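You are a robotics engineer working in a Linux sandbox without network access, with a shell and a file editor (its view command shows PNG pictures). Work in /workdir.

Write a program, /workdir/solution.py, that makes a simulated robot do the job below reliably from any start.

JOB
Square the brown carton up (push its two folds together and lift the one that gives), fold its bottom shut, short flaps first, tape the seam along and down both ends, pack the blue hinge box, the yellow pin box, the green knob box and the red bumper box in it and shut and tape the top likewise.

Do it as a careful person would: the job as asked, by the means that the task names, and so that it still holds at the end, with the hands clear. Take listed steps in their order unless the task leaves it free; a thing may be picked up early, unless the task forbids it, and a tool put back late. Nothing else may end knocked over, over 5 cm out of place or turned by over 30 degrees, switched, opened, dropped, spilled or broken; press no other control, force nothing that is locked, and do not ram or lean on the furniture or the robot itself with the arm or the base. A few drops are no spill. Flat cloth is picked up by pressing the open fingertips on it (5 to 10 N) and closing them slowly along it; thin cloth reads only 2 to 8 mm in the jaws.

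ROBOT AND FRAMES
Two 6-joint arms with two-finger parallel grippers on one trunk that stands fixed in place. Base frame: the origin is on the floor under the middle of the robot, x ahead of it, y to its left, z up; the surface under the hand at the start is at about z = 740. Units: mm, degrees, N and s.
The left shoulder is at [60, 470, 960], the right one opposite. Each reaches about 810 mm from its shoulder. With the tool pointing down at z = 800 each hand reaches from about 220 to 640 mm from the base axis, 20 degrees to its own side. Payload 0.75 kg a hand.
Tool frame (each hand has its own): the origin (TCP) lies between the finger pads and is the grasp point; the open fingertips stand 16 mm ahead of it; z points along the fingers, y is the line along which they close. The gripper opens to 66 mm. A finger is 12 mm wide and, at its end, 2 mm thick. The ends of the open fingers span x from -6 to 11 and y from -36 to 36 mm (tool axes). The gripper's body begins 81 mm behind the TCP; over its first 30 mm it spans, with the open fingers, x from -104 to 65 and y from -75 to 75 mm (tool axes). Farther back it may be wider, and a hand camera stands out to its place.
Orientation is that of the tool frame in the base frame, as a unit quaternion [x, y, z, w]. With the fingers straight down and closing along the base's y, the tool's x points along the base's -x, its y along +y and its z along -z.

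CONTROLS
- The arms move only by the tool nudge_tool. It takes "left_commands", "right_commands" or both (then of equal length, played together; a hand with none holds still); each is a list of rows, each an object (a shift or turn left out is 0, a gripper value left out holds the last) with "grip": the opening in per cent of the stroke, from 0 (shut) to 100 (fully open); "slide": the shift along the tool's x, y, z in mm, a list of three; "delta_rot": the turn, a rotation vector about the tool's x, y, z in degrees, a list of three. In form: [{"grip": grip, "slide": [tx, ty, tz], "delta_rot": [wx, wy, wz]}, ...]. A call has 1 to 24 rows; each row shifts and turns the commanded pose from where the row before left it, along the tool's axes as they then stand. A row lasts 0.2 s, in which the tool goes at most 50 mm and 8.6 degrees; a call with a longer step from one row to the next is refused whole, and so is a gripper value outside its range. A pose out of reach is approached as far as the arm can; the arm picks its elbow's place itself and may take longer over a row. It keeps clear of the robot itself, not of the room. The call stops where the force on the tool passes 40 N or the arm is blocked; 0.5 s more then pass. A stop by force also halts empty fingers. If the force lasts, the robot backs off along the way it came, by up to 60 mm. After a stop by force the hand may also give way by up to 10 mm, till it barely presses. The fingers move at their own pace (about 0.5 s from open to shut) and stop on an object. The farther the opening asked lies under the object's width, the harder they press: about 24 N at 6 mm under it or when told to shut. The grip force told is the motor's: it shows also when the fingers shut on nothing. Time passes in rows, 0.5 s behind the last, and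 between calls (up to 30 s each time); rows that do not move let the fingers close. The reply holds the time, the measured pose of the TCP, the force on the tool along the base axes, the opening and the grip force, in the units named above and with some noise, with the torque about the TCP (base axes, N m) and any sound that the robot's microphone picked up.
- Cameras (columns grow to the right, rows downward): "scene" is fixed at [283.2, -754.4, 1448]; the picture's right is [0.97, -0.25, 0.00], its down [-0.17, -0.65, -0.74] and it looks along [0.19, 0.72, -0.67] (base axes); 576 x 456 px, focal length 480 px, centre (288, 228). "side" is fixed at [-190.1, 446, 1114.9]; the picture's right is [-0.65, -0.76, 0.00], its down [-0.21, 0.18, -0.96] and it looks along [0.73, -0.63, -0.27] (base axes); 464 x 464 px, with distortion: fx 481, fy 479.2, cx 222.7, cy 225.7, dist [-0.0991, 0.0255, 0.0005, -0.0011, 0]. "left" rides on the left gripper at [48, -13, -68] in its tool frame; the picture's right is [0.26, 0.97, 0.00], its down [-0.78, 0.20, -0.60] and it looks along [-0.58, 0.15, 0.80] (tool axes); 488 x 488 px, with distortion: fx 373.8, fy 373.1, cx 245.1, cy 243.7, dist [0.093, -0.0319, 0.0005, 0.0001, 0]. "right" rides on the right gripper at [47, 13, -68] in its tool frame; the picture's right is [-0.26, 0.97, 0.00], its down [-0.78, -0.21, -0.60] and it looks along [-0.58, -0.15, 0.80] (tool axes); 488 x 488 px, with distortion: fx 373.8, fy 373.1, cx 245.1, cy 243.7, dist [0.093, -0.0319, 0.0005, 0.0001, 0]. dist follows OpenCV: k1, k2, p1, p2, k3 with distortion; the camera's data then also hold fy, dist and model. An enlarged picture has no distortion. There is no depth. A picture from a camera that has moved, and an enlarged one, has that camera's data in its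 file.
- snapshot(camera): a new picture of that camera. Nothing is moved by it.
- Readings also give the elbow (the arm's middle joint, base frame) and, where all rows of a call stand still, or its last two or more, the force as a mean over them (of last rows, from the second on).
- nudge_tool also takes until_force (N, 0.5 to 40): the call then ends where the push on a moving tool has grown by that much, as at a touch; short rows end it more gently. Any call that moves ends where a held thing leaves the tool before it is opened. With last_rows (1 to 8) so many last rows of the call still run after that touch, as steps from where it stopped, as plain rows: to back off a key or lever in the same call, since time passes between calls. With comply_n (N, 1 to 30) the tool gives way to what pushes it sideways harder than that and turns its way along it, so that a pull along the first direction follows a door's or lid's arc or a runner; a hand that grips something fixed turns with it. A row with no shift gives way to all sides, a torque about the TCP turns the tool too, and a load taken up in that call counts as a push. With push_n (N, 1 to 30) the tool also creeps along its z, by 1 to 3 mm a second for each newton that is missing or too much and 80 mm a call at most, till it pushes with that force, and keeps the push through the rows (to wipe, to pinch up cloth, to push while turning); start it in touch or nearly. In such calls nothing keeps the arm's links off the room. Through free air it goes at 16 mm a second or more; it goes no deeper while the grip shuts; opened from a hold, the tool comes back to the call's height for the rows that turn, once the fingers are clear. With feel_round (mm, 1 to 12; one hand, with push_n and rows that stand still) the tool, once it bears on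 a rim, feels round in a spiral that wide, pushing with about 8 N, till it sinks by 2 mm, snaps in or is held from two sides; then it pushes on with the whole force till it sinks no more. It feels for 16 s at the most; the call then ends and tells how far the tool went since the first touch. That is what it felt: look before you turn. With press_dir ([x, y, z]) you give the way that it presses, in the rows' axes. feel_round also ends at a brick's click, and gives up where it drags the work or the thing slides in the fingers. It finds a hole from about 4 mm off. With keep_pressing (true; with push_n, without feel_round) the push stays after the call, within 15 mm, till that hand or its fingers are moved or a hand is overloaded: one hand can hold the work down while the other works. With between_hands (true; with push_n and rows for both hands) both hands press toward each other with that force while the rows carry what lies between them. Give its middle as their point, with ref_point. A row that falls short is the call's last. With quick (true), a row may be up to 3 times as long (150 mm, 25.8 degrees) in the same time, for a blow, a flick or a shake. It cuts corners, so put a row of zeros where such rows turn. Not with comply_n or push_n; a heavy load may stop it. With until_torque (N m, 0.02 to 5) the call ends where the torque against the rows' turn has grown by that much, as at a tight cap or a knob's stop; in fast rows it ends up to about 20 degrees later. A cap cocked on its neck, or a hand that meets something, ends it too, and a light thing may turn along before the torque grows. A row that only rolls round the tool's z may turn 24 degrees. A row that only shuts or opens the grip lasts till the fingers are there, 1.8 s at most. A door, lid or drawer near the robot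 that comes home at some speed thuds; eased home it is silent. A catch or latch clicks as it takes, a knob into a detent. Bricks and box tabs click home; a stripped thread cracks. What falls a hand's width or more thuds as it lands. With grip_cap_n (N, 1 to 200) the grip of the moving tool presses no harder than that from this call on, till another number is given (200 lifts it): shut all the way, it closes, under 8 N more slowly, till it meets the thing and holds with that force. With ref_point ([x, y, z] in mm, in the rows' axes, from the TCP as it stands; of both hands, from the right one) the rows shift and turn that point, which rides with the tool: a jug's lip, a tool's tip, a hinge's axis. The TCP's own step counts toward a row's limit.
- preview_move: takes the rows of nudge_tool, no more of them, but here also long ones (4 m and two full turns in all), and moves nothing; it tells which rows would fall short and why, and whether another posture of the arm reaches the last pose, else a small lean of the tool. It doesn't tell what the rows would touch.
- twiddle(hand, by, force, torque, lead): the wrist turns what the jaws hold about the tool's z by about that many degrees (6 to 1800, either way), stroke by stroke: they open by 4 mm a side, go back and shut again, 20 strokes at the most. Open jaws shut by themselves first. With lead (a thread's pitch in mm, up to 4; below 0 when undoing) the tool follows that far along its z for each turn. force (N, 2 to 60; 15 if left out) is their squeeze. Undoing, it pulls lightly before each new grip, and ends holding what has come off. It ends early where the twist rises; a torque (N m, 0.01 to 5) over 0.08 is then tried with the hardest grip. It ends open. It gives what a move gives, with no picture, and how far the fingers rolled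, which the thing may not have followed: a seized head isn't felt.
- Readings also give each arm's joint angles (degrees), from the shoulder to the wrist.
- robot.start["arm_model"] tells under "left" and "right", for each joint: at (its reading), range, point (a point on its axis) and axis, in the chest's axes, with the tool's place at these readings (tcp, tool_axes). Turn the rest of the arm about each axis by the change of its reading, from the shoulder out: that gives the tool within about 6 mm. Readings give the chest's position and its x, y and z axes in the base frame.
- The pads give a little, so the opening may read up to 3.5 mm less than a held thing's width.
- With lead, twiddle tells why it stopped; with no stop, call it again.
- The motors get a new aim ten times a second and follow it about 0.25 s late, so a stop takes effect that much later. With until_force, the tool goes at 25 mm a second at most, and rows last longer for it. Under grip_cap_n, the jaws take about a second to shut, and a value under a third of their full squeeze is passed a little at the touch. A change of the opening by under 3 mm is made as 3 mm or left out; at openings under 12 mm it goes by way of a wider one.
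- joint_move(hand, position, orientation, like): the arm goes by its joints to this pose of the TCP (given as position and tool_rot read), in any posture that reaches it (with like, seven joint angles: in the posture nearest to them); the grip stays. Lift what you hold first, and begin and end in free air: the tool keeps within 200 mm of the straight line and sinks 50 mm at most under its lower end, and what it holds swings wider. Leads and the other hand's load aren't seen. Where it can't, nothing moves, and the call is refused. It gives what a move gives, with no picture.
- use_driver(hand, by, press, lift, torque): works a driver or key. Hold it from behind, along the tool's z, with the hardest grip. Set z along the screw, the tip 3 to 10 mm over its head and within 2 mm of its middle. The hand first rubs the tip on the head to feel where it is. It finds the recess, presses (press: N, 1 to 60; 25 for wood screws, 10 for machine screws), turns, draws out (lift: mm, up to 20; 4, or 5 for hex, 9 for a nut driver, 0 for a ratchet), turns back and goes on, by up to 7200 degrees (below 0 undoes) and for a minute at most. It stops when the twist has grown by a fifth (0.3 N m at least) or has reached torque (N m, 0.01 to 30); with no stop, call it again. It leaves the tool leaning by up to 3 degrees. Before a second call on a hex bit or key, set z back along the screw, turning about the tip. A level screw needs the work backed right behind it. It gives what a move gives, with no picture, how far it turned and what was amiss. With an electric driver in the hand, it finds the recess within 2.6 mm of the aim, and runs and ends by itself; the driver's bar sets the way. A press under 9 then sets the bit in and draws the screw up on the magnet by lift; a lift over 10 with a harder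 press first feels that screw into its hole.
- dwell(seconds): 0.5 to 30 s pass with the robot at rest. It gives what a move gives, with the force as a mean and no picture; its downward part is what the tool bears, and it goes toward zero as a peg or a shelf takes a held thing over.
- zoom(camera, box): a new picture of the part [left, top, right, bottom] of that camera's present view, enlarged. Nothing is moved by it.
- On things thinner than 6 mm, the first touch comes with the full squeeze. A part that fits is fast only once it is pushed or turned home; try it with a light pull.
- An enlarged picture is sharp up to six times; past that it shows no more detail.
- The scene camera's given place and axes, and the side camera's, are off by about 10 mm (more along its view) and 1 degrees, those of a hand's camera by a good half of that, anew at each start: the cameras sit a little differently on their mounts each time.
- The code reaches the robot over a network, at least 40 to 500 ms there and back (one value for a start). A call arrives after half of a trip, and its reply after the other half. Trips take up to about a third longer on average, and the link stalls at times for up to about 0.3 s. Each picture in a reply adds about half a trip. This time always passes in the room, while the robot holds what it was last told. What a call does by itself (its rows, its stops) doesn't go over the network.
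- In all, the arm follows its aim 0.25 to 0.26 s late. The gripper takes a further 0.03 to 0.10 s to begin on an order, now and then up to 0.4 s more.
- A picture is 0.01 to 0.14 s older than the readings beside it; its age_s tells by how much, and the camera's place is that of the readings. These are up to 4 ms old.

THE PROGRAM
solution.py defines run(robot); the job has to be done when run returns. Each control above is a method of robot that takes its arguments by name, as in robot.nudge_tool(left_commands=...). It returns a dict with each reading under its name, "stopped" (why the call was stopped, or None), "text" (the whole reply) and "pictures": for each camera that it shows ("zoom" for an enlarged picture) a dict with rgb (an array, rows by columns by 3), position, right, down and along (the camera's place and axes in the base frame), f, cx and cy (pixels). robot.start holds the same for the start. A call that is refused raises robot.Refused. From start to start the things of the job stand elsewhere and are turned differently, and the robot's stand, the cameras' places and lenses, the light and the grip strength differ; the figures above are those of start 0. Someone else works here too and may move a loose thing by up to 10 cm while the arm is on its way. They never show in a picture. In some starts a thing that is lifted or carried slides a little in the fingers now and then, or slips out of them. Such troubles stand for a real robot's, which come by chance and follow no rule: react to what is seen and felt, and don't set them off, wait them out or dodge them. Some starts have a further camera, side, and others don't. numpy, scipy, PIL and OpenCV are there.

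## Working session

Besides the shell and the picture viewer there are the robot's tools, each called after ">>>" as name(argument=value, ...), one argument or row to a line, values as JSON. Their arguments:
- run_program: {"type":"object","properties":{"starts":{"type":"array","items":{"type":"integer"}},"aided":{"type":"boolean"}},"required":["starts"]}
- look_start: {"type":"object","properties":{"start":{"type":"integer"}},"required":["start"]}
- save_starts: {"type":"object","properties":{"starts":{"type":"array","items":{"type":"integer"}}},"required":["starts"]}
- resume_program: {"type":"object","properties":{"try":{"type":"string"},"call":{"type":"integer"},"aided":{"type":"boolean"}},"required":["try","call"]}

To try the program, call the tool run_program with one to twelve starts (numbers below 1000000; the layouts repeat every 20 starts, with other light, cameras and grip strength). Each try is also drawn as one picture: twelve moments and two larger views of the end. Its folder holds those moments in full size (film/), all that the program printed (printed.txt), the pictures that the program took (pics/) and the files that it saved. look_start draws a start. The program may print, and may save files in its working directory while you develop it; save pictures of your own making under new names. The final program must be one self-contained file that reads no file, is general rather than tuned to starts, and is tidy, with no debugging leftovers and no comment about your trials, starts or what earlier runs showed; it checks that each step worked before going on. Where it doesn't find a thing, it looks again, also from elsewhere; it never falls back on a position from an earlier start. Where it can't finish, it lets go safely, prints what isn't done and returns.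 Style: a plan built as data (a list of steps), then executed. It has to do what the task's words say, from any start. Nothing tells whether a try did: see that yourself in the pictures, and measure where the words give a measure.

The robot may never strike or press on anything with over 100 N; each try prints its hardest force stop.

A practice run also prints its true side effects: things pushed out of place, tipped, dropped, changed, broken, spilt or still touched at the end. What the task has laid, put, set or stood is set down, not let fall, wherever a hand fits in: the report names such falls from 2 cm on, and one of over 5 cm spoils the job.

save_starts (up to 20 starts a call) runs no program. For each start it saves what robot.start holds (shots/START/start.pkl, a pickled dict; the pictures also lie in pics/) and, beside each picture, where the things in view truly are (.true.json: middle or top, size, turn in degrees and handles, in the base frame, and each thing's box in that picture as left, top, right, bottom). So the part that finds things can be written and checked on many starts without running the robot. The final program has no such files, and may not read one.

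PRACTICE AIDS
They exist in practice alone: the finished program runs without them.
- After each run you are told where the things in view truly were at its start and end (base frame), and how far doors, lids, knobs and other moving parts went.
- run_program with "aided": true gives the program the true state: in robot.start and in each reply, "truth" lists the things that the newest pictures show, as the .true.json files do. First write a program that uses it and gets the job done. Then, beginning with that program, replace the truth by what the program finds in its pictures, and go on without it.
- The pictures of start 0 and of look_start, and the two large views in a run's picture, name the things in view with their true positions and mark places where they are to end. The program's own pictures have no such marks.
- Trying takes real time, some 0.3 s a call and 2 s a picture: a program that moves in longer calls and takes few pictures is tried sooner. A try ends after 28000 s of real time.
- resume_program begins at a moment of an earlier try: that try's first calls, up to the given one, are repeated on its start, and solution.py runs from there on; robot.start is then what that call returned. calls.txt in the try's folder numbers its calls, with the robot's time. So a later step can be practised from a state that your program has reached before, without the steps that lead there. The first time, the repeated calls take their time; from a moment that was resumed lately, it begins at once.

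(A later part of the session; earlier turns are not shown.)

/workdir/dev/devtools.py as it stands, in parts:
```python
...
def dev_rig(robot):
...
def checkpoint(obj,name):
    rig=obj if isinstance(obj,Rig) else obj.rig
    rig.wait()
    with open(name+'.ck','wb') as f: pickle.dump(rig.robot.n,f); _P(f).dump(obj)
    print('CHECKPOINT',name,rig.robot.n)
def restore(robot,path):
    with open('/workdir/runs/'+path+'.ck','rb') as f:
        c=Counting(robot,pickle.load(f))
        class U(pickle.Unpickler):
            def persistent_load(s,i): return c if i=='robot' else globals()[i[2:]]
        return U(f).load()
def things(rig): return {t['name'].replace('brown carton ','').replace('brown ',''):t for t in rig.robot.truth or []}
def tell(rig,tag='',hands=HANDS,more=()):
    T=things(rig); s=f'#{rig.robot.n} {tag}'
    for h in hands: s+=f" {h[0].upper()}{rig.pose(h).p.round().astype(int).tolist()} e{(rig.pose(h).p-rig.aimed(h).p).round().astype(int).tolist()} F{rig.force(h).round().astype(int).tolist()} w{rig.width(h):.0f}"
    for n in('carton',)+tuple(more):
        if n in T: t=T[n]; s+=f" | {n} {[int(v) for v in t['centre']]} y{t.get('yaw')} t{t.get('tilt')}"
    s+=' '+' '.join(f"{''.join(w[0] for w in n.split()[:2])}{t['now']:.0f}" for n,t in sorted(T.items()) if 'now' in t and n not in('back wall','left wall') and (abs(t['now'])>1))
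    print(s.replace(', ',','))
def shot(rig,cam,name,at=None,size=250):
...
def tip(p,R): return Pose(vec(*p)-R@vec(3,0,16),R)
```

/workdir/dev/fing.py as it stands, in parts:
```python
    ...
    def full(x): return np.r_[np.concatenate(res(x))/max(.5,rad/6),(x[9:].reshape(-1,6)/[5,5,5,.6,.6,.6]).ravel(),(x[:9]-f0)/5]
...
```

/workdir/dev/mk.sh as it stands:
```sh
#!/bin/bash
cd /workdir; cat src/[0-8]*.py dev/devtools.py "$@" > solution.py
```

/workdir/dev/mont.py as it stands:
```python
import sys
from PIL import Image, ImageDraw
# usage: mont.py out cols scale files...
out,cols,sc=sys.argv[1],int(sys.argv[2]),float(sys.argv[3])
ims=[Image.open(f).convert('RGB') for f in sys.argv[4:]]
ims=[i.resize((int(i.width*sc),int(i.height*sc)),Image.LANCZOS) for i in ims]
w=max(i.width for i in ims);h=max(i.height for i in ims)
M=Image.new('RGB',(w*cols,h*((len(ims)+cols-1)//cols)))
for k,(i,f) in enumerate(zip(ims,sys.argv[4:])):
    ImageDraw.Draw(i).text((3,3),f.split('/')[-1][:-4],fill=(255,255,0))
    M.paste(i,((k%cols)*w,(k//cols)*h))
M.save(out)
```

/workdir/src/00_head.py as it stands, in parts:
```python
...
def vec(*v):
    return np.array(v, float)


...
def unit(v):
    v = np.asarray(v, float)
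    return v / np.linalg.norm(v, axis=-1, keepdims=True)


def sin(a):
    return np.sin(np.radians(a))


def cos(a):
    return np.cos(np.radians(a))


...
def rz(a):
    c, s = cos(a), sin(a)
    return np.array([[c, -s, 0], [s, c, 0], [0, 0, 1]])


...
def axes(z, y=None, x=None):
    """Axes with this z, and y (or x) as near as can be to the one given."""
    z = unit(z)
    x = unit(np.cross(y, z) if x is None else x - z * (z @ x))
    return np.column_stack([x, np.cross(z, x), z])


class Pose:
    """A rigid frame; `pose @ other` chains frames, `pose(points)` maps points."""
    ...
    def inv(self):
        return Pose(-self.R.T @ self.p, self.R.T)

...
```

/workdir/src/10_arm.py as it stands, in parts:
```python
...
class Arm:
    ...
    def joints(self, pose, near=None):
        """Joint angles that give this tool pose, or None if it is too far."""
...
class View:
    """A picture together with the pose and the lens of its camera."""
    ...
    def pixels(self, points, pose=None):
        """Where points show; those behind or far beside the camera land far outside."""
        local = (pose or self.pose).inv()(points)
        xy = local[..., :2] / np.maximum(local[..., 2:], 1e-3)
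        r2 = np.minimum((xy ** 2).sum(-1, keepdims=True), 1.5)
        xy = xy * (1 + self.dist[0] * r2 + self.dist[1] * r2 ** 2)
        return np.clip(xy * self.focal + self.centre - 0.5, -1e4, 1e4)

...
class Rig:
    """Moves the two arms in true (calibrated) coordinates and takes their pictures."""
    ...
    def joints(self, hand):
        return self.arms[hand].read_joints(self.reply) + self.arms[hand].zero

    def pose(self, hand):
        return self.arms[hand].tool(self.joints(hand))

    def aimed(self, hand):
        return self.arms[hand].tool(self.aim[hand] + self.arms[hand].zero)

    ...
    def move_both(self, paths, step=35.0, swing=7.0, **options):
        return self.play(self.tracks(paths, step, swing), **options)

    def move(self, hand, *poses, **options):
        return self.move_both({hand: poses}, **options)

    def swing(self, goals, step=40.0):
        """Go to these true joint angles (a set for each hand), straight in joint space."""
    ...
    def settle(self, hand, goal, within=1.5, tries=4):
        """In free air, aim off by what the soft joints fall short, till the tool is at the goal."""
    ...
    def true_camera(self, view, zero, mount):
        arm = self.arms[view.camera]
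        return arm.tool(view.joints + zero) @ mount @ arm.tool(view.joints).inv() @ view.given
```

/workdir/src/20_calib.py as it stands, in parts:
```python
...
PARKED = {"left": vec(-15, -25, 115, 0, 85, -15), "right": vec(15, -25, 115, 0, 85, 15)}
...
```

View /workdir/tmp/a.png

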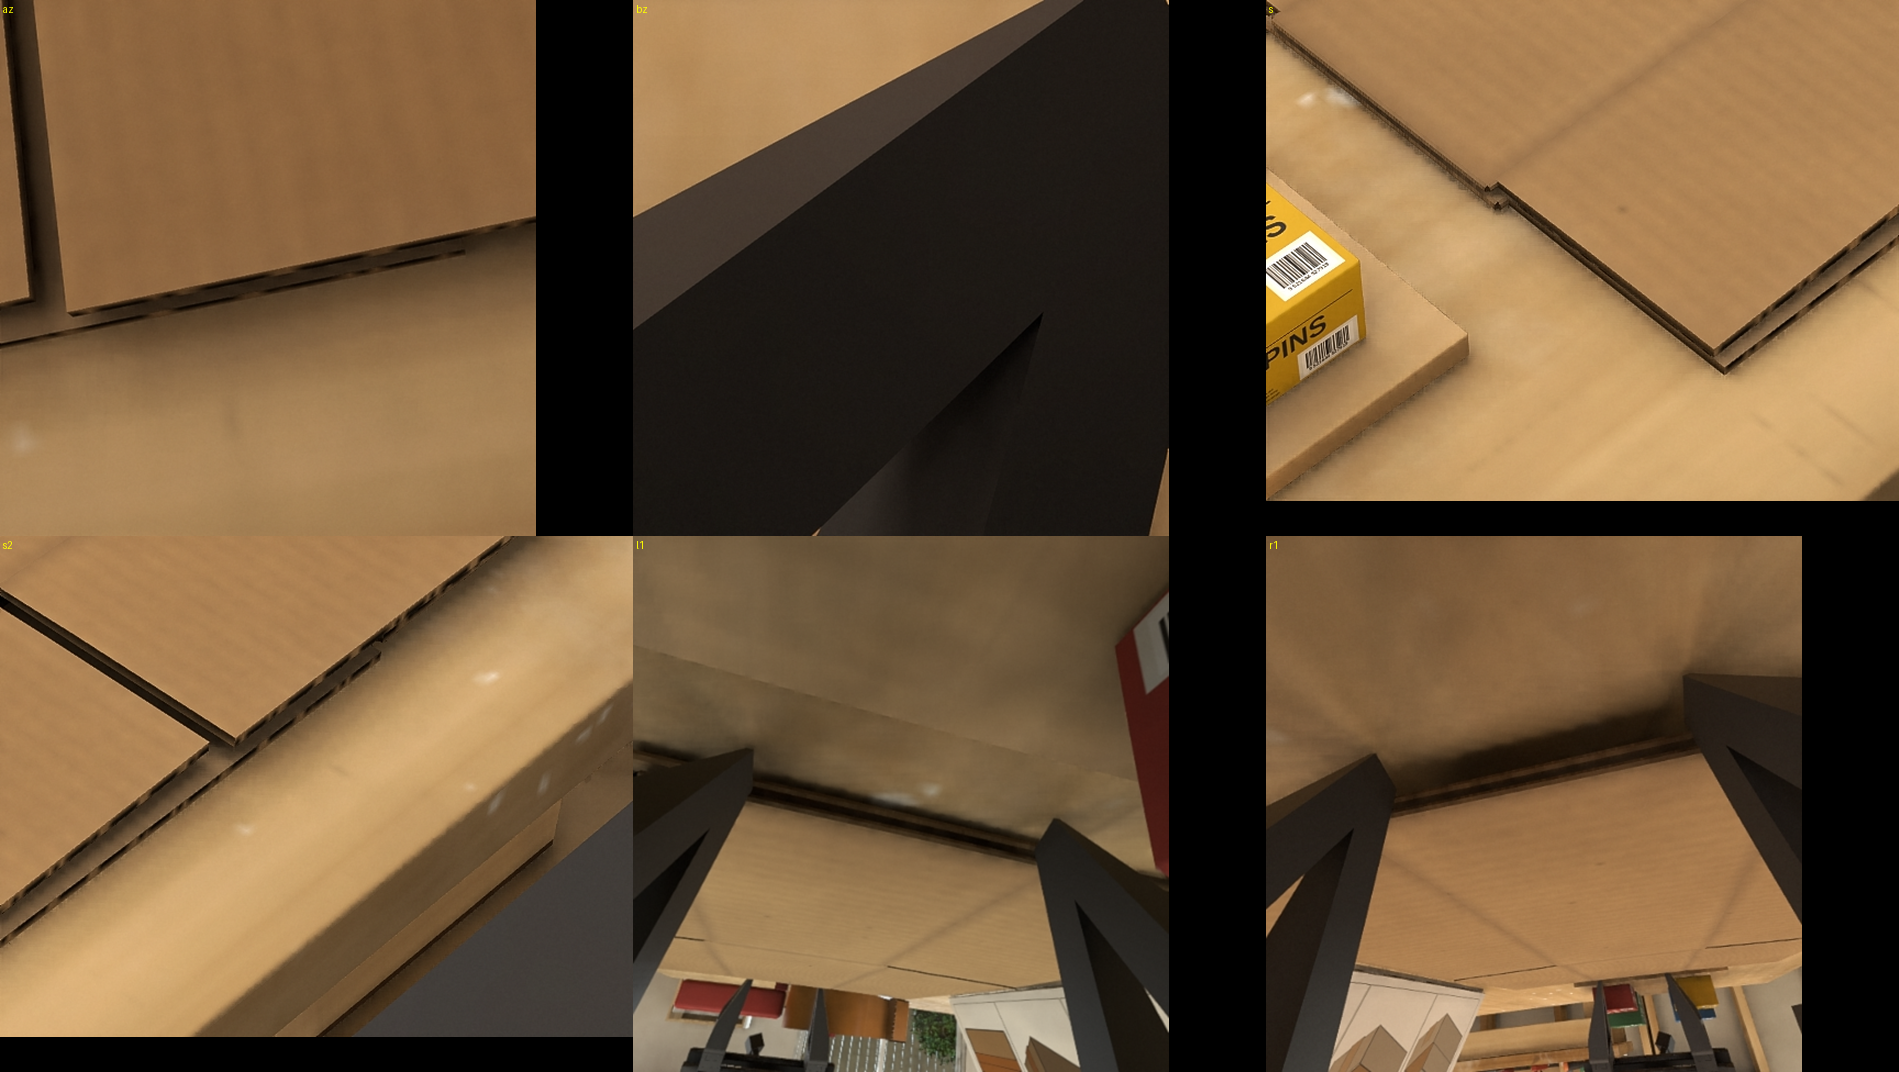

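```bash
cd /workdir; cat > dev/e7.py <<'E'
def chisel(p,heading,pitch):
    d=unit(heading); z=d*cos(pitch)-Z*sin(pitch); R=axes(z,x=-X)
    s=np.sign(R[2,1]); 
    return Pose(vec(*p)-R@vec(3,-s*33,16),R)
def run(robot):
    rig=dev_rig(robot)
    L=chisel((440,-18,741),-Y,55); R=chisel((440,-452,750),Y,60)
    print(rig.arms['left'].joints(L),rig.arms['right'].joints(R))
    rig.swing({'left':rig.arms['left'].joints(L+Z*150),'right':rig.arms['right'].joints(R+Z*150)})
    rig.move_both({'left':[L+Z*15],'right':[R+Z*15]}); 
    rig.settle('left',L+Z*15); rig.settle('right',R+Z*10)
    print('L',L.p,'R',R.p)
    for k in range(6):
        rig.move('left',rig.aimed('left')+Z*-5,step=3); tell(rig,hands=['left'])
    rig.settle('right',R,0.7,6); tell(rig)
    checkpoint(rig,'a')
    L=rig.pose('left')+Y*-10
    R=R+Y*10
    for k in range(12):
        dl=(L.p-rig.pose('left').p)*[.8,.8,0]; dr=(R.p+Z*max(0,k-3)*2-rig.pose('right').p)*[.8,0,.8]+Y*6
        ok=rig.move_both({'left':[rig.aimed('left')+dl],'right':[rig.aimed('right')+dr]},step=4); tell(rig)
        if k==3: shot(rig,'right','r1');shot(rig,'left','l1')
        if not ok or things(rig)['right wall']['now']>6: break
    shot(rig,'scene','s1',(440,-230,800),350)
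E
dev/mk.sh dev/e7.py
```

```text
(no output)
```

>>> run_program(
  starts=[17],
  aided=true,
)

```text
start 17: the program ran to its end; ended at 24 s after 22 calls; force stops 1, the hardest at 43 N; side effects: none; picture: runs/013_start17/film.png
truly, at the start (base frame, mm): brown carton middle [440.0, -150.0, 742.0], turned -90.0 degrees; blue hinge box middle [395.0, 180.0, 769.0], turned -90.0 degrees; brown carton inside top [395.0, -150.0, 828.0], turned -90.0 degrees; yellow pin box middle [395.0, 65.0, 764.0], turned -90.0 degrees; green knob box middle [485.0, 180.0, 769.0], turned -90.0 degrees; red bumper box middle [485.0, 65.0, 761.0], turned -90.0 degrees; spares board middle [440.0, 125.0, 744.0], turned -90.0 degrees; brown carton left bottom flap middle [350.0, -115.0, 749.0], turned to 0.0 degrees (shut 90.0, open 0.0); brown carton front bottom flap middle [346.0, -150.0, 742.0], turned to 0.0 degrees (shut 90.0, open 0.0); brown carton left wall middle [440.0, -115.0, 749.0], turned to 2.0 degrees (shut 90.0, open 0.0); brown carton back bottom flap middle [346.0, -320.0, 752.0], turned to 0.0 degrees (shut 90.0, open 0.0); brown carton back wall middle [440.0, -320.0, 752.0], turned to 178.0 degrees (shut 90.0, open 0.0); brown carton right bottom flap middle [350.0, -355.0, 745.0], turned to -0.0 degrees (shut 90.0, open 0.0); brown carton left top flap middle [530.0, -115.0, 749.0], turned to 0.0 degrees (shut 90.0, open 0.0); brown carton front top flap middle [534.0, -150.0, 742.0], turned to 0.0 degrees (shut 90.0, open 0.0); brown carton right wall middle [440.0, -355.0, 745.0], turned to 2.0 degrees (shut 90.0, open 0.0)
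truly, at the end (base frame, mm): brown carton middle [440.0, -150.0, 742.0], turned -90.0 degrees; blue hinge box middle [395.0, 180.0, 769.0], turned -90.0 degrees; brown carton inside top [395.0, -150.0, 828.0], turned -90.0 degrees; yellow pin box middle [395.0, 65.0, 764.0], turned -90.0 degrees; green knob box middle [485.0, 180.0, 769.0], turned -90.0 degrees; red bumper box middle [485.0, 66.0, 761.0], turned -90.0 degrees; brown carton left wall middle [440.0, -115.0, 749.0], turned to 2.0 degrees (shut 90.0, open 0.0); brown carton right wall middle [440.0, -355.0, 745.0], turned to 2.0 degrees (shut 90.0, open 0.0); brown carton left top flap middle [530.0, -115.0, 749.0], turned to 0.0 degrees (shut 90.0, open 0.0); brown carton right top flap middle [530.0, -355.0, 745.0], turned to -0.0 degrees (shut 90.0, open 0.0); brown carton back wall middle [440.0, -320.0, 752.0], turned to 178.0 degrees (shut 90.0, open 0.0); red tape gun middle [475.0, -559.0, 772.0], turned 11.0 degrees; brown carton left bottom flap middle [350.0, -115.0, 749.0], turned to 0.0 degrees (shut 90.0, open 0.0); brown carton right bottom flap middle [350.0, -355.0, 745.0], turned to -0.0 degrees (shut 90.0, open 0.0); brown carton front top flap middle [534.0, -150.0, 742.0], turned to 0.0 degrees (shut 90.0, open 0.0); brown carton back top flap middle [534.0, -320.0, 752.0], turned to 0.0 degrees (shut 90.0, open 0.0)
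truly, parts that move: brown carton left bottom flap turns from 90 (shut) to 0 (open) degrees: 0 at the start, 0 to 0 on the way, 0 at the end; brown carton front bottom flap turns from 90 (shut) to 0 (open) degrees: 0 at the start, 0 to 0 on the way, 0 at the end; brown carton left wall turns from 90 (shut) to 0 (open) degrees: 2 at the start, 2 to 2 on the way, 2 at the end; brown carton back bottom flap turns from 90 (shut) to 0 (open) degrees: 0 at the start, 0 to 0 on the way, 0 at the end; brown carton back wall turns from 90 (shut) to 0 (open) degrees: 178 at the start, 178 to 178 on the way, 178 at the end; brown carton right bottom flap turns from 90 (shut) to 0 (open) degrees: -0 at the start, -0 to -0 on the way, -0 at the end; brown carton left top flap turns from 90 (shut) to 0 (open) degrees: 0 at the start, 0 to 0 on the way, 0 at the end; brown carton front top flap turns from 90 (shut) to 0 (open) degrees: 0 at the start, 0 to 0 on the way, 0 at the end
[-45.6  56.2  61.7 -37.   41.8 -21.9] [ -9.1  30.2 111.6  39.6  50.8 -38.1]
L [443.  -35.9 773. ] R [ 443.  -431.4  780.4]
#8  L[442,-36,783] e[-1,-3,5] F[-4,3,3] w66 | carton [440,-150,742] y-90.0 t0 rw2
#9  L[443,-36,780] e[0,-3,7] F[1,-1,3] w66 | carton [440,-150,742] y-90.0 t0 rw2
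#10  L[443,-37,776] e[0,-4,8] F[-6,5,6] w66 | carton [440,-150,742] y-90.0 t0 rw2
#11  L[443,-38,774] e[0,-5,11] F[-3,2,7] w65 | carton [440,-150,742] y-90.0 t0 rw2
#12  L[444,-39,774] e[1,-6,16] F[-3,3,10] w66 | carton [440,-150,742] y-90.0 t0 rw2
#13  L[444,-39,774] e[1,-6,21] F[-6,6,16] w66 | carton [440,-150,742] y-90.0 t0 rw2
#19  L[445,-39,774] e[2,-7,21] F[-5,4,14] w65 R[447,-434,784] e[13,6,22] F[-11,2,34] w63 | carton [440,-150,742] y-90.0 t0 rw2
CHECKPOINT a 20
   #21 stopped: stopped in row 2 (right hand): the force on the tool passed its limit at 43 N (the readings are from after the stop); the commanded pose is now the measured one
#21  L[448,-42,774] e[0,0,0] F[8,-7,1] w66 R[448,-433,784] e[0,0,0] F[-2,1,3] w65 | carton [440,-150,742] y-90.0 t0 rw2
```

```bash
cd /workdir; head -12 runs/013_start17/printed.txt; python3 dev/mont.py tmp/a.png 3 1.1 runs/013_start17/{l1,r1,s1}.png
```

```text
[-45.6  56.2  61.7 -37.   41.8 -21.9] [ -9.1  30.2 111.6  39.6  50.8 -38.1]
L [443.  -35.9 773. ] R [ 443.  -431.4  780.4]
#8  L[442,-36,783] e[-1,-3,5] F[-4,3,3] w66 | carton [440,-150,742] y-90.0 t0 rw2
#9  L[443,-36,780] e[0,-3,7] F[1,-1,3] w66 | carton [440,-150,742] y-90.0 t0 rw2
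#10  L[443,-37,776] e[0,-4,8] F[-6,5,6] w66 | carton [440,-150,742] y-90.0 t0 rw2
#11  L[443,-38,774] e[0,-5,11] F[-3,2,7] w65 | carton [440,-150,742] y-90.0 t0 rw2
#12  L[444,-39,774] e[1,-6,16] F[-3,3,10] w66 | carton [440,-150,742] y-90.0 t0 rw2
#13  L[444,-39,774] e[1,-6,21] F[-6,6,16] w66 | carton [440,-150,742] y-90.0 t0 rw2
#19  L[445,-39,774] e[2,-7,21] F[-5,4,14] w65 R[447,-434,784] e[13,6,22] F[-11,2,34] w63 | carton [440,-150,742] y-90.0 t0 rw2
CHECKPOINT a 20
   #21 stopped: stopped in row 2 (right hand): the force on the tool passed its limit at 43 N (the readings are from after the stop); the commanded pose is now the measured one
#21  L[448,-42,774] e[0,0,0] F[8,-7,1] w66 R[448,-433,784] e[0,0,0] F[-2,1,3] w65 | carton [440,-150,742] y-90.0 t0 rw2Traceback (most recent call last):
  File "/workdir/dev/mont.py", line 5, in <module>
    ims=[Image.open(f).convert('RGB') for f in sys.argv[4:]]
         ~~~~~~~~~~^^^
    fp = builtins.open(filename, "rb")
FileNotFoundError: [Errno 2] No such file or directory: 'runs/013_start17/l1.png'
```

View /workdir/tmp/a.png

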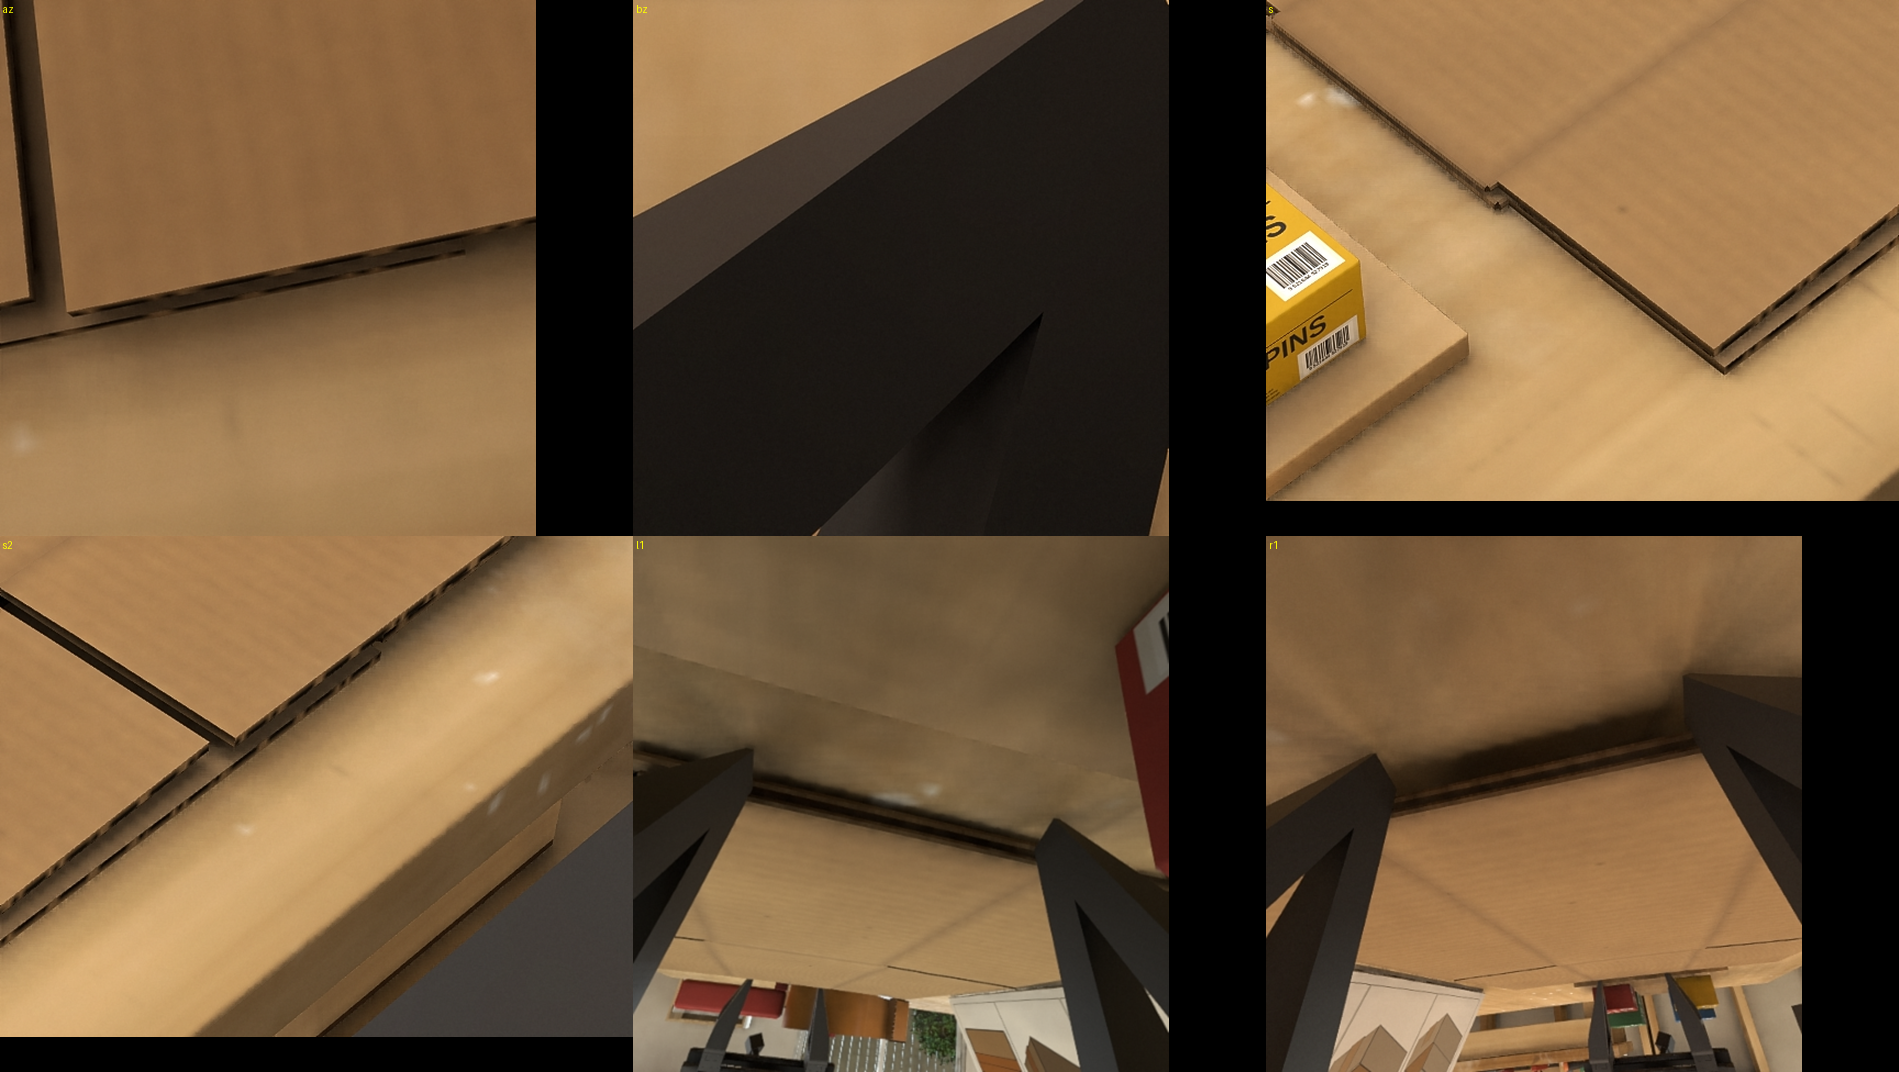

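```bash
cd /workdir
cat > dev/off.py <<'E'
import glob,sys
for f in sorted(glob.glob('/workdir/src/[0-8]*.py'))+['/workdir/dev/devtools.py']: exec(compile(open(f).read(),f,'exec'))
class FakeRobot:
    Refused=Exception
    def __init__(s,n): s.start=pickle.load(open(f'/workdir/shots/{n%20}/start.pkl','rb'))
def off_rig(n):
    rig=Rig(FakeRobot(n)); f=f'/workdir/cal/{n}.pk'
    if os.path.exists(f):
        for h,(z,p,R) in pickle.load(open(f,'rb')).items(): rig.arms[h].zero=z; rig.arms[h].mount=Pose(p,R)
    return rig
def ortho(v,z,x0,x1,y0,y1,res=1.0,grid=50,F=None):
    xs=np.arange(x1,x0,-res); ys=np.arange(y1,y0,-res)
    P=np.stack([*np.meshgrid(xs,ys,indexing='ij'),np.full((len(xs),len(ys)),z)],-1)
    u=v.pixels(P if F is None else F(P)).astype(np.float32); im=cv2.remap(v.rgb,u[...,0],u[...,1],cv2.INTER_CUBIC)
    if grid:
        for x in range(-(-x0//grid)*grid,x1,grid):
            r=int((x1-x)/res); im[min(r,len(xs)-1),::3]=(0,255,255); cv2.putText(im,str(x),(0,r),0,.35,(255,255,255))
        for y in range(-(-y0//grid)*grid,y1,grid):
            c=int((y1-y)/res); im[::3,min(c,len(ys)-1)]=(0,255,255); cv2.putText(im,str(y),(c,10),0,.35,(255,255,255))
    return im
def show(ims,cols=None,name='a'):
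    cols=cols or len(ims); h=max(i.shape[0] for i in ims); w=max(i.shape[1] for i in ims)
    M=np.zeros((h*(-(-len(ims)//cols)),w*cols,3),np.uint8)
    for k,i in enumerate(ims): M[k//cols*h:k//cols*h+i.shape[0],k%cols*w:k%cols*w+i.shape[1]]=i
    Image.fromarray(M).save(f'/workdir/tmp/{name}.png')
E
python3 - <<'E'
exec(open('dev/off.py').read())
import json
rig=off_rig(17); arm=rig.arms['right']
def V(f):
    p=json.load(open(f+'.json')); p['rgb']=np.array(Image.open(f+'.png')); v=View(p,'right')
    v.joints=arm.joints(v.given@arm.given_camera.inv()); v.pose=rig.true_camera(v,arm.zero,arm.mount); return v
v=V('runs/004_start17/gun1'); w=V('runs/005_start17/gun1')
G=Pose((470,-550,0),rz(10))
print(v.pose.p,w.pose.p)
show([ortho(v,784,-170,170,-80,80,.4,20,G),ortho(w,791,-170,170,-80,80,.4,20,G),ortho(V('runs/004_start17/gun2'),791,-170,170,-80,80,.4,20,G),ortho(w,741,-170,170,-80,80,.4,20,G)])
s=View(pickle.load(open('shots/6/start.pkl','rb'))['pictures']['scene'],'scene')
s2=View(pickle.load(open('shots/2/start.pkl','rb'))['pictures']['scene'],'scene')
show([ortho(s,740,0,1100,-900,600,2,100),ortho(s2,740,0,1100,-900,600,2,100)],name='b')
E
```

```text
[ 387.1 -539.7 1077.4] [ 513.1 -545.2 1027.3]
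```

View /workdir/tmp/a.png

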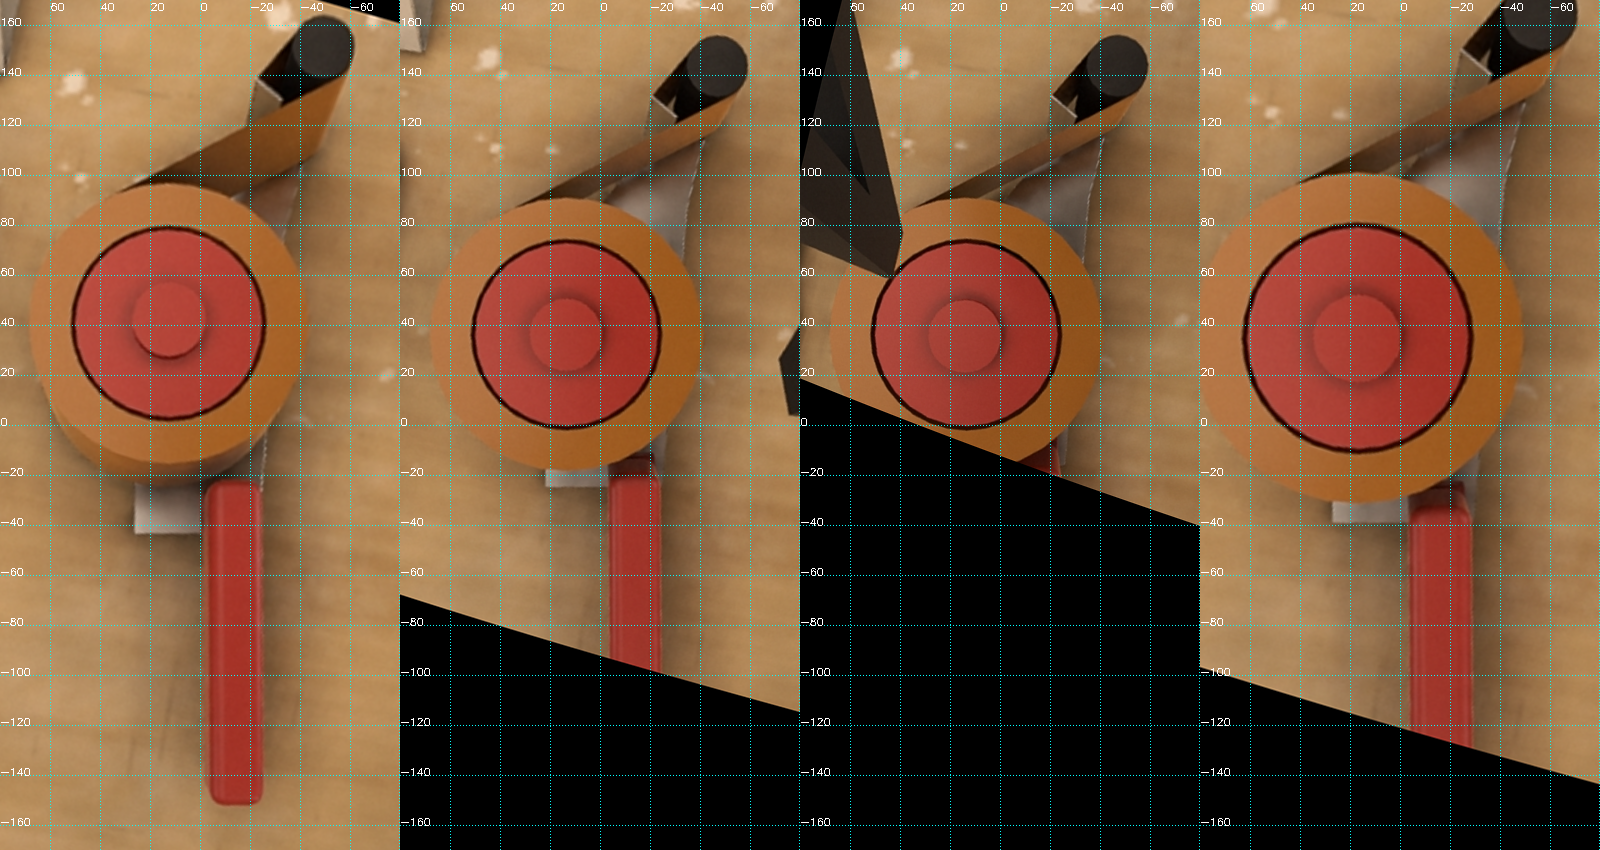

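View /workdir/tmp/b.png

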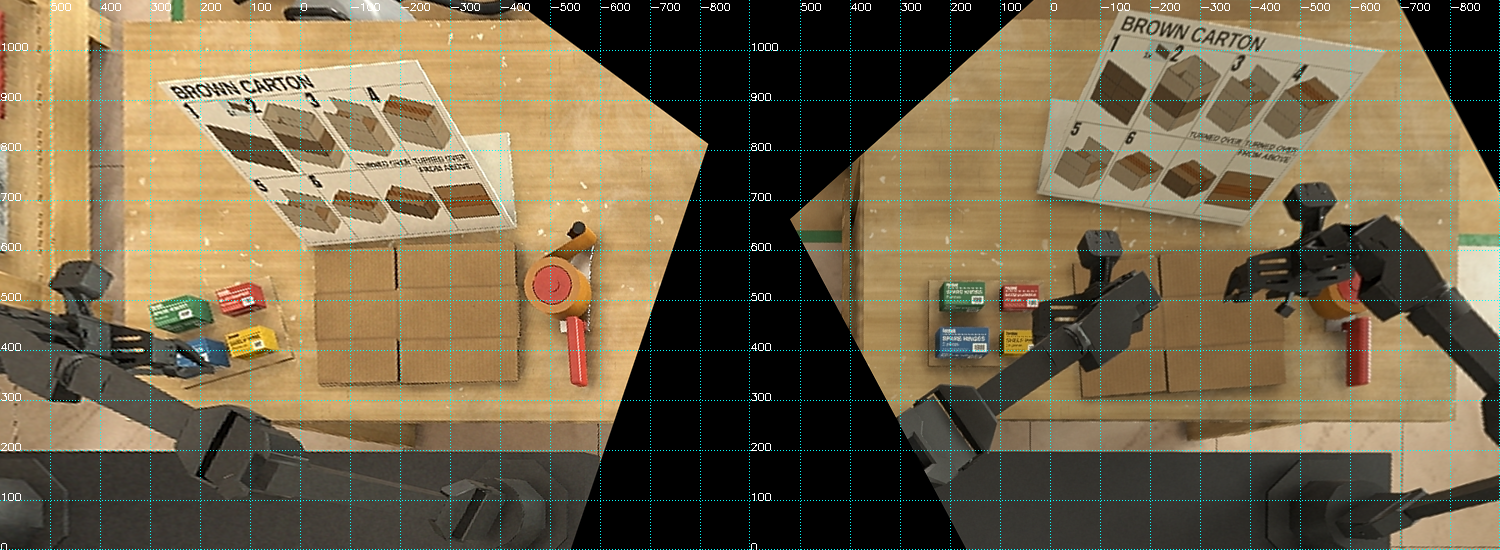

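```bash
cd /workdir
cat > dev/e7.py <<'E'
def chisel(p,heading,pitch):
    d=unit(heading); z=d*cos(pitch)-Z*sin(pitch); R=axes(z,x=-X)
    s=np.sign(R[2,1]); 
    return Pose(vec(*p)-R@vec(3,-s*33,16),R)
def run(robot):
    rig=dev_rig(robot)
    rig.swing(PARKED)
    P=tip((440,-235,753),axes(-Z,y=Y))
    rig.swing({'right':rig.arms['right'].joints(P+Z*100)}); rig.move('right',P+Z*10); rig.move('right',P+Z*-9,step=5); tell(rig)
    rig.move('right',P+vec(-118,0,-9),step=15); tell(rig)
    rig.move('right',rig.pose('right')+Z*100); tell(rig)
    c=things(rig)['carton']; C=Pose(c['centre'],rz(c['yaw']+90))
    L=chisel(C(vec(0,132,-1)),-Y,55); R=chisel(C(vec(0,-302,8)),Y,60)
    rig.swing({'left':rig.arms['left'].joints(L+Z*150),'right':rig.arms['right'].joints(R+Z*150)})
    rig.move_both({'left':[L+Z*15],'right':[R+Z*15]}); 
    rig.settle('left',L+Z*15); rig.settle('right',R+Z*10)
    print('L',L.p,'R',R.p)
    rig.move('left',rig.aimed('left')+Z*-22,step=3)
    rig.settle('right',R,0.7,6); tell(rig)
    checkpoint(rig,'a')
    L=rig.pose('left')+Y*-10
    R=R+Y*10
    for k in range(12):
        dl=(L.p-rig.pose('left').p)*[.8,.8,0]; dr=(R.p+Z*max(0,k-3)*2-rig.pose('right').p)*[.8,0,.8]+Y*6
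        ok=rig.move_both({'left':[rig.aimed('left')+dl],'right':[rig.aimed('right')+dr]},step=4); tell(rig)
        if k==3: shot(rig,'right','r1');shot(rig,'left','l1')
        if not ok or things(rig)['right wall']['now']>6: break
    shot(rig,'scene','s1',(440,-230,800),350)
E
dev/mk.sh dev/e7.py
```

```text
(no output)
```

>>> run_program(
  starts=[17],
  aided=true,
)

```text
start 17: the program ran to its end; ended at 46 s after 36 calls; force stops 0; side effects: spares carton right is still touched; spares carton back is still touched; spares carton left is still touched; picture: runs/014_start17/film.png
truly, at the start (base frame, mm): brown carton middle [440.0, -150.0, 742.0], turned -90.0 degrees; blue hinge box middle [395.0, 180.0, 769.0], turned -90.0 degrees; brown carton inside top [395.0, -150.0, 828.0], turned -90.0 degrees; yellow pin box middle [395.0, 65.0, 764.0], turned -90.0 degrees; green knob box middle [485.0, 180.0, 769.0], turned -90.0 degrees; red bumper box middle [485.0, 65.0, 761.0], turned -90.0 degrees; spares board middle [440.0, 125.0, 744.0], turned -90.0 degrees; brown carton left bottom flap middle [350.0, -115.0, 749.0], turned to 0.0 degrees (shut 90.0, open 0.0); brown carton front bottom flap middle [346.0, -150.0, 742.0], turned to 0.0 degrees (shut 90.0, open 0.0); brown carton left wall middle [440.0, -115.0, 749.0], turned to 2.0 degrees (shut 90.0, open 0.0); brown carton back bottom flap middle [346.0, -320.0, 752.0], turned to 0.0 degrees (shut 90.0, open 0.0); brown carton back wall middle [440.0, -320.0, 752.0], turned to 178.0 degrees (shut 90.0, open 0.0); brown carton right bottom flap middle [350.0, -355.0, 745.0], turned to -0.0 degrees (shut 90.0, open 0.0); brown carton left top flap middle [530.0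, -115.0, 749.0], turned to 0.0 degrees (shut 90.0, open 0.0); brown carton front top flap middle [534.0, -150.0, 742.0], turned to 0.0 degrees (shut 90.0, open 0.0); brown carton right wall middle [440.0, -355.0, 745.0], turned to 2.0 degrees (shut 90.0, open 0.0)
truly, at the end (base frame, mm): brown carton middle [349.0, -149.0, 742.0], turned -95.0 degrees; blue hinge box middle [395.0, 180.0, 769.0], turned -90.0 degrees; brown carton inside top [304.0, -145.0, 829.0], turned -95.0 degrees; yellow pin box middle [396.0, 65.0, 764.0], turned -89.0 degrees; green knob box middle [485.0, 181.0, 769.0], turned -90.0 degrees; red bumper box middle [485.0, 66.0, 761.0], turned -90.0 degrees; brown carton left wall middle [352.0, -114.0, 754.0], turned to 5.5 degrees (shut 90.0, open 0.0); brown carton right wall middle [331.0, -354.0, 751.0], turned to 5.5 degrees (shut 90.0, open 0.0); brown carton back wall middle [334.0, -318.0, 763.0], turned to 174.5 degrees (shut 90.0, open 0.0); brown carton left top flap middle [442.0, -122.0, 754.0], turned to 0.0 degrees (shut 90.0, open 0.0); brown carton right top flap middle [421.0, -361.0, 751.0], turned to -0.0 degrees (shut 90.0, open 0.0); brown carton right bottom flap middle [241.0, -346.0, 751.0], turned to -0.0 degrees (shut 90.0, open 0.0); brown carton left bottom flap middle [262.0, -106.0, 754.0], turned to 0.0 degrees (shut 90.0, open 0.0); brown carton back top flap middle [428.0, -326.0, 763.0], turned to 0.0 degrees (shut 90.0, open 0.0); brown carton front top flap middle [442.0, -158.0, 742.0], turned to 0.0 degrees (shut 90.0, open 0.0); brown carton back bottom flap middle [241.0, -310.0, 763.0], turned to 0.0 degrees (shut 90.0, open 0.0)
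truly, parts that move: brown carton left bottom flap turns from 90 (shut) to 0 (open) degrees: 0 at the start, 0 to 0 on the way, 0 at the end; brown carton front bottom flap turns from 90 (shut) to 0 (open) degrees: 0 at the start, 0 to 0 on the way, 0 at the end; brown carton left wall turns from 90 (shut) to 0 (open) degrees: 2 at the start, 2 to 5.7 on the way, 5.5 at the end; brown carton back bottom flap turns from 90 (shut) to 0 (open) degrees: 0 at the start, 0 to 0 on the way, 0 at the end; brown carton back wall turns from 90 (shut) to 0 (open) degrees: 178 at the start, 174.3 to 178 on the way, 174.5 at the end; brown carton right bottom flap turns from 90 (shut) to 0 (open) degrees: -0 at the start, -0 to -0 on the way, -0 at the end; brown carton left top flap turns from 90 (shut) to 0 (open) degrees: 0 at the start, 0 to 0 on the way, 0 at the end; brown carton front top flap turns from 90 (shut) to 0 (open) degrees: 0 at the start, 0 to 0 on the way, 0 at the end
#4  L[295,406,1056] e[-1,0,-2] F[4,-2,3] w66 R[448,-234,769] e[5,1,9] F[0,-1,11] w66 | carton [440,-150,742] y-90.0 t0 rw2
#5  L[295,407,1056] e[-1,0,-2] F[4,-1,1] w66 R[340,-232,770] e[15,3,10] F[10,2,9] w66 | carton [346,-147,742] y-94.0 t0 rw2
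#6  L[295,407,1056] e[-1,0,-2] F[4,-2,2] w66 R[336,-232,864] e[-4,0,-6] F[-1,0,-4] w66 | carton [344,-148,742] y-94.0 t0 rw2
L [356.2 -34.2 773. ] R [ 325.9 -428.7  780.4]
#22  L[358,-43,782] e[-1,-10,17] F[-3,2,10] w65 R[325,-428,780] e[2,4,1] F[3,-2,-1] w66 | carton [344,-148,742] y-94.0 t0 rw2
CHECKPOINT a 23
#24  L[359,-46,781] e[0,-5,16] F[-6,8,13] w65 R[326,-423,780] e[1,3,1] F[4,-2,-4] w66 | carton [344,-149,742] y-94.0 t0 rw2
#25  L[362,-49,781] e[3,-3,16] F[-8,12,15] w66 R[326,-419,779] e[2,2,0] F[4,-4,-4] w66 | carton [346,-151,742] y-94.0 t0 rw2
#26  L[362,-49,781] e[6,0,16] F[-5,11,15] w66 R[328,-418,780] e[4,-4,-1] F[5,-9,-5] w66 | carton [346,-152,742] y-94.0 t0 rw2
#27  L[362,-50,781] e[9,3,16] F[-10,17,19] w66 R[328,-418,780] e[6,-9,-2] F[5,-13,-1] w66 | carton [346,-152,742] y-94.0 t0 rw2
#30  L[363,-50,781] e[13,5,16] F[-11,22,18] w66 R[328,-417,782] e[7,-15,-2] F[5,-17,-5] w66 | carton [346,-152,742] y-94.0 t0 rw3
#31  L[363,-50,781] e[17,8,16] F[-6,19,20] w66 R[328,-417,783] e[9,-21,-3] F[3,-23,-4] w66 | carton [346,-152,742] y-95.0 t0 rw3
#32  L[363,-50,781] e[21,10,16] F[-5,20,23] w66 R[328,-416,786] e[10,-26,-3] F[2,-28,-4] w66 | carton [346,-152,742] y-95.0 t0 rw4
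#33  L[364,-50,781] e[25,13,16] F[-2,20,22] w66 R[328,-415,788] e[12,-31,-3] F[1,-31,-3] w66 | carton [347,-151,742] y-95.0 t0 rw5
#34  L[365,-49,781] e[31,16,16] F[-2,22,23] w66 R[327,-414,790] e[13,-36,-3] F[2,-35,-2] w66 | carton [347,-151,742] y-95.0 t0 rw6
   #35 stopped: stopped in row 2 (right hand): the arm was blocked (hand on something outside); the commanded pose is now the measured one
#35  L[367,-48,781] e[0,0,0] F[-3,6,3] w66 R[328,-414,791] e[0,0,0] F[-1,0,0] w66 | carton [349,-149,742] y-95.0 t0 rw6
```

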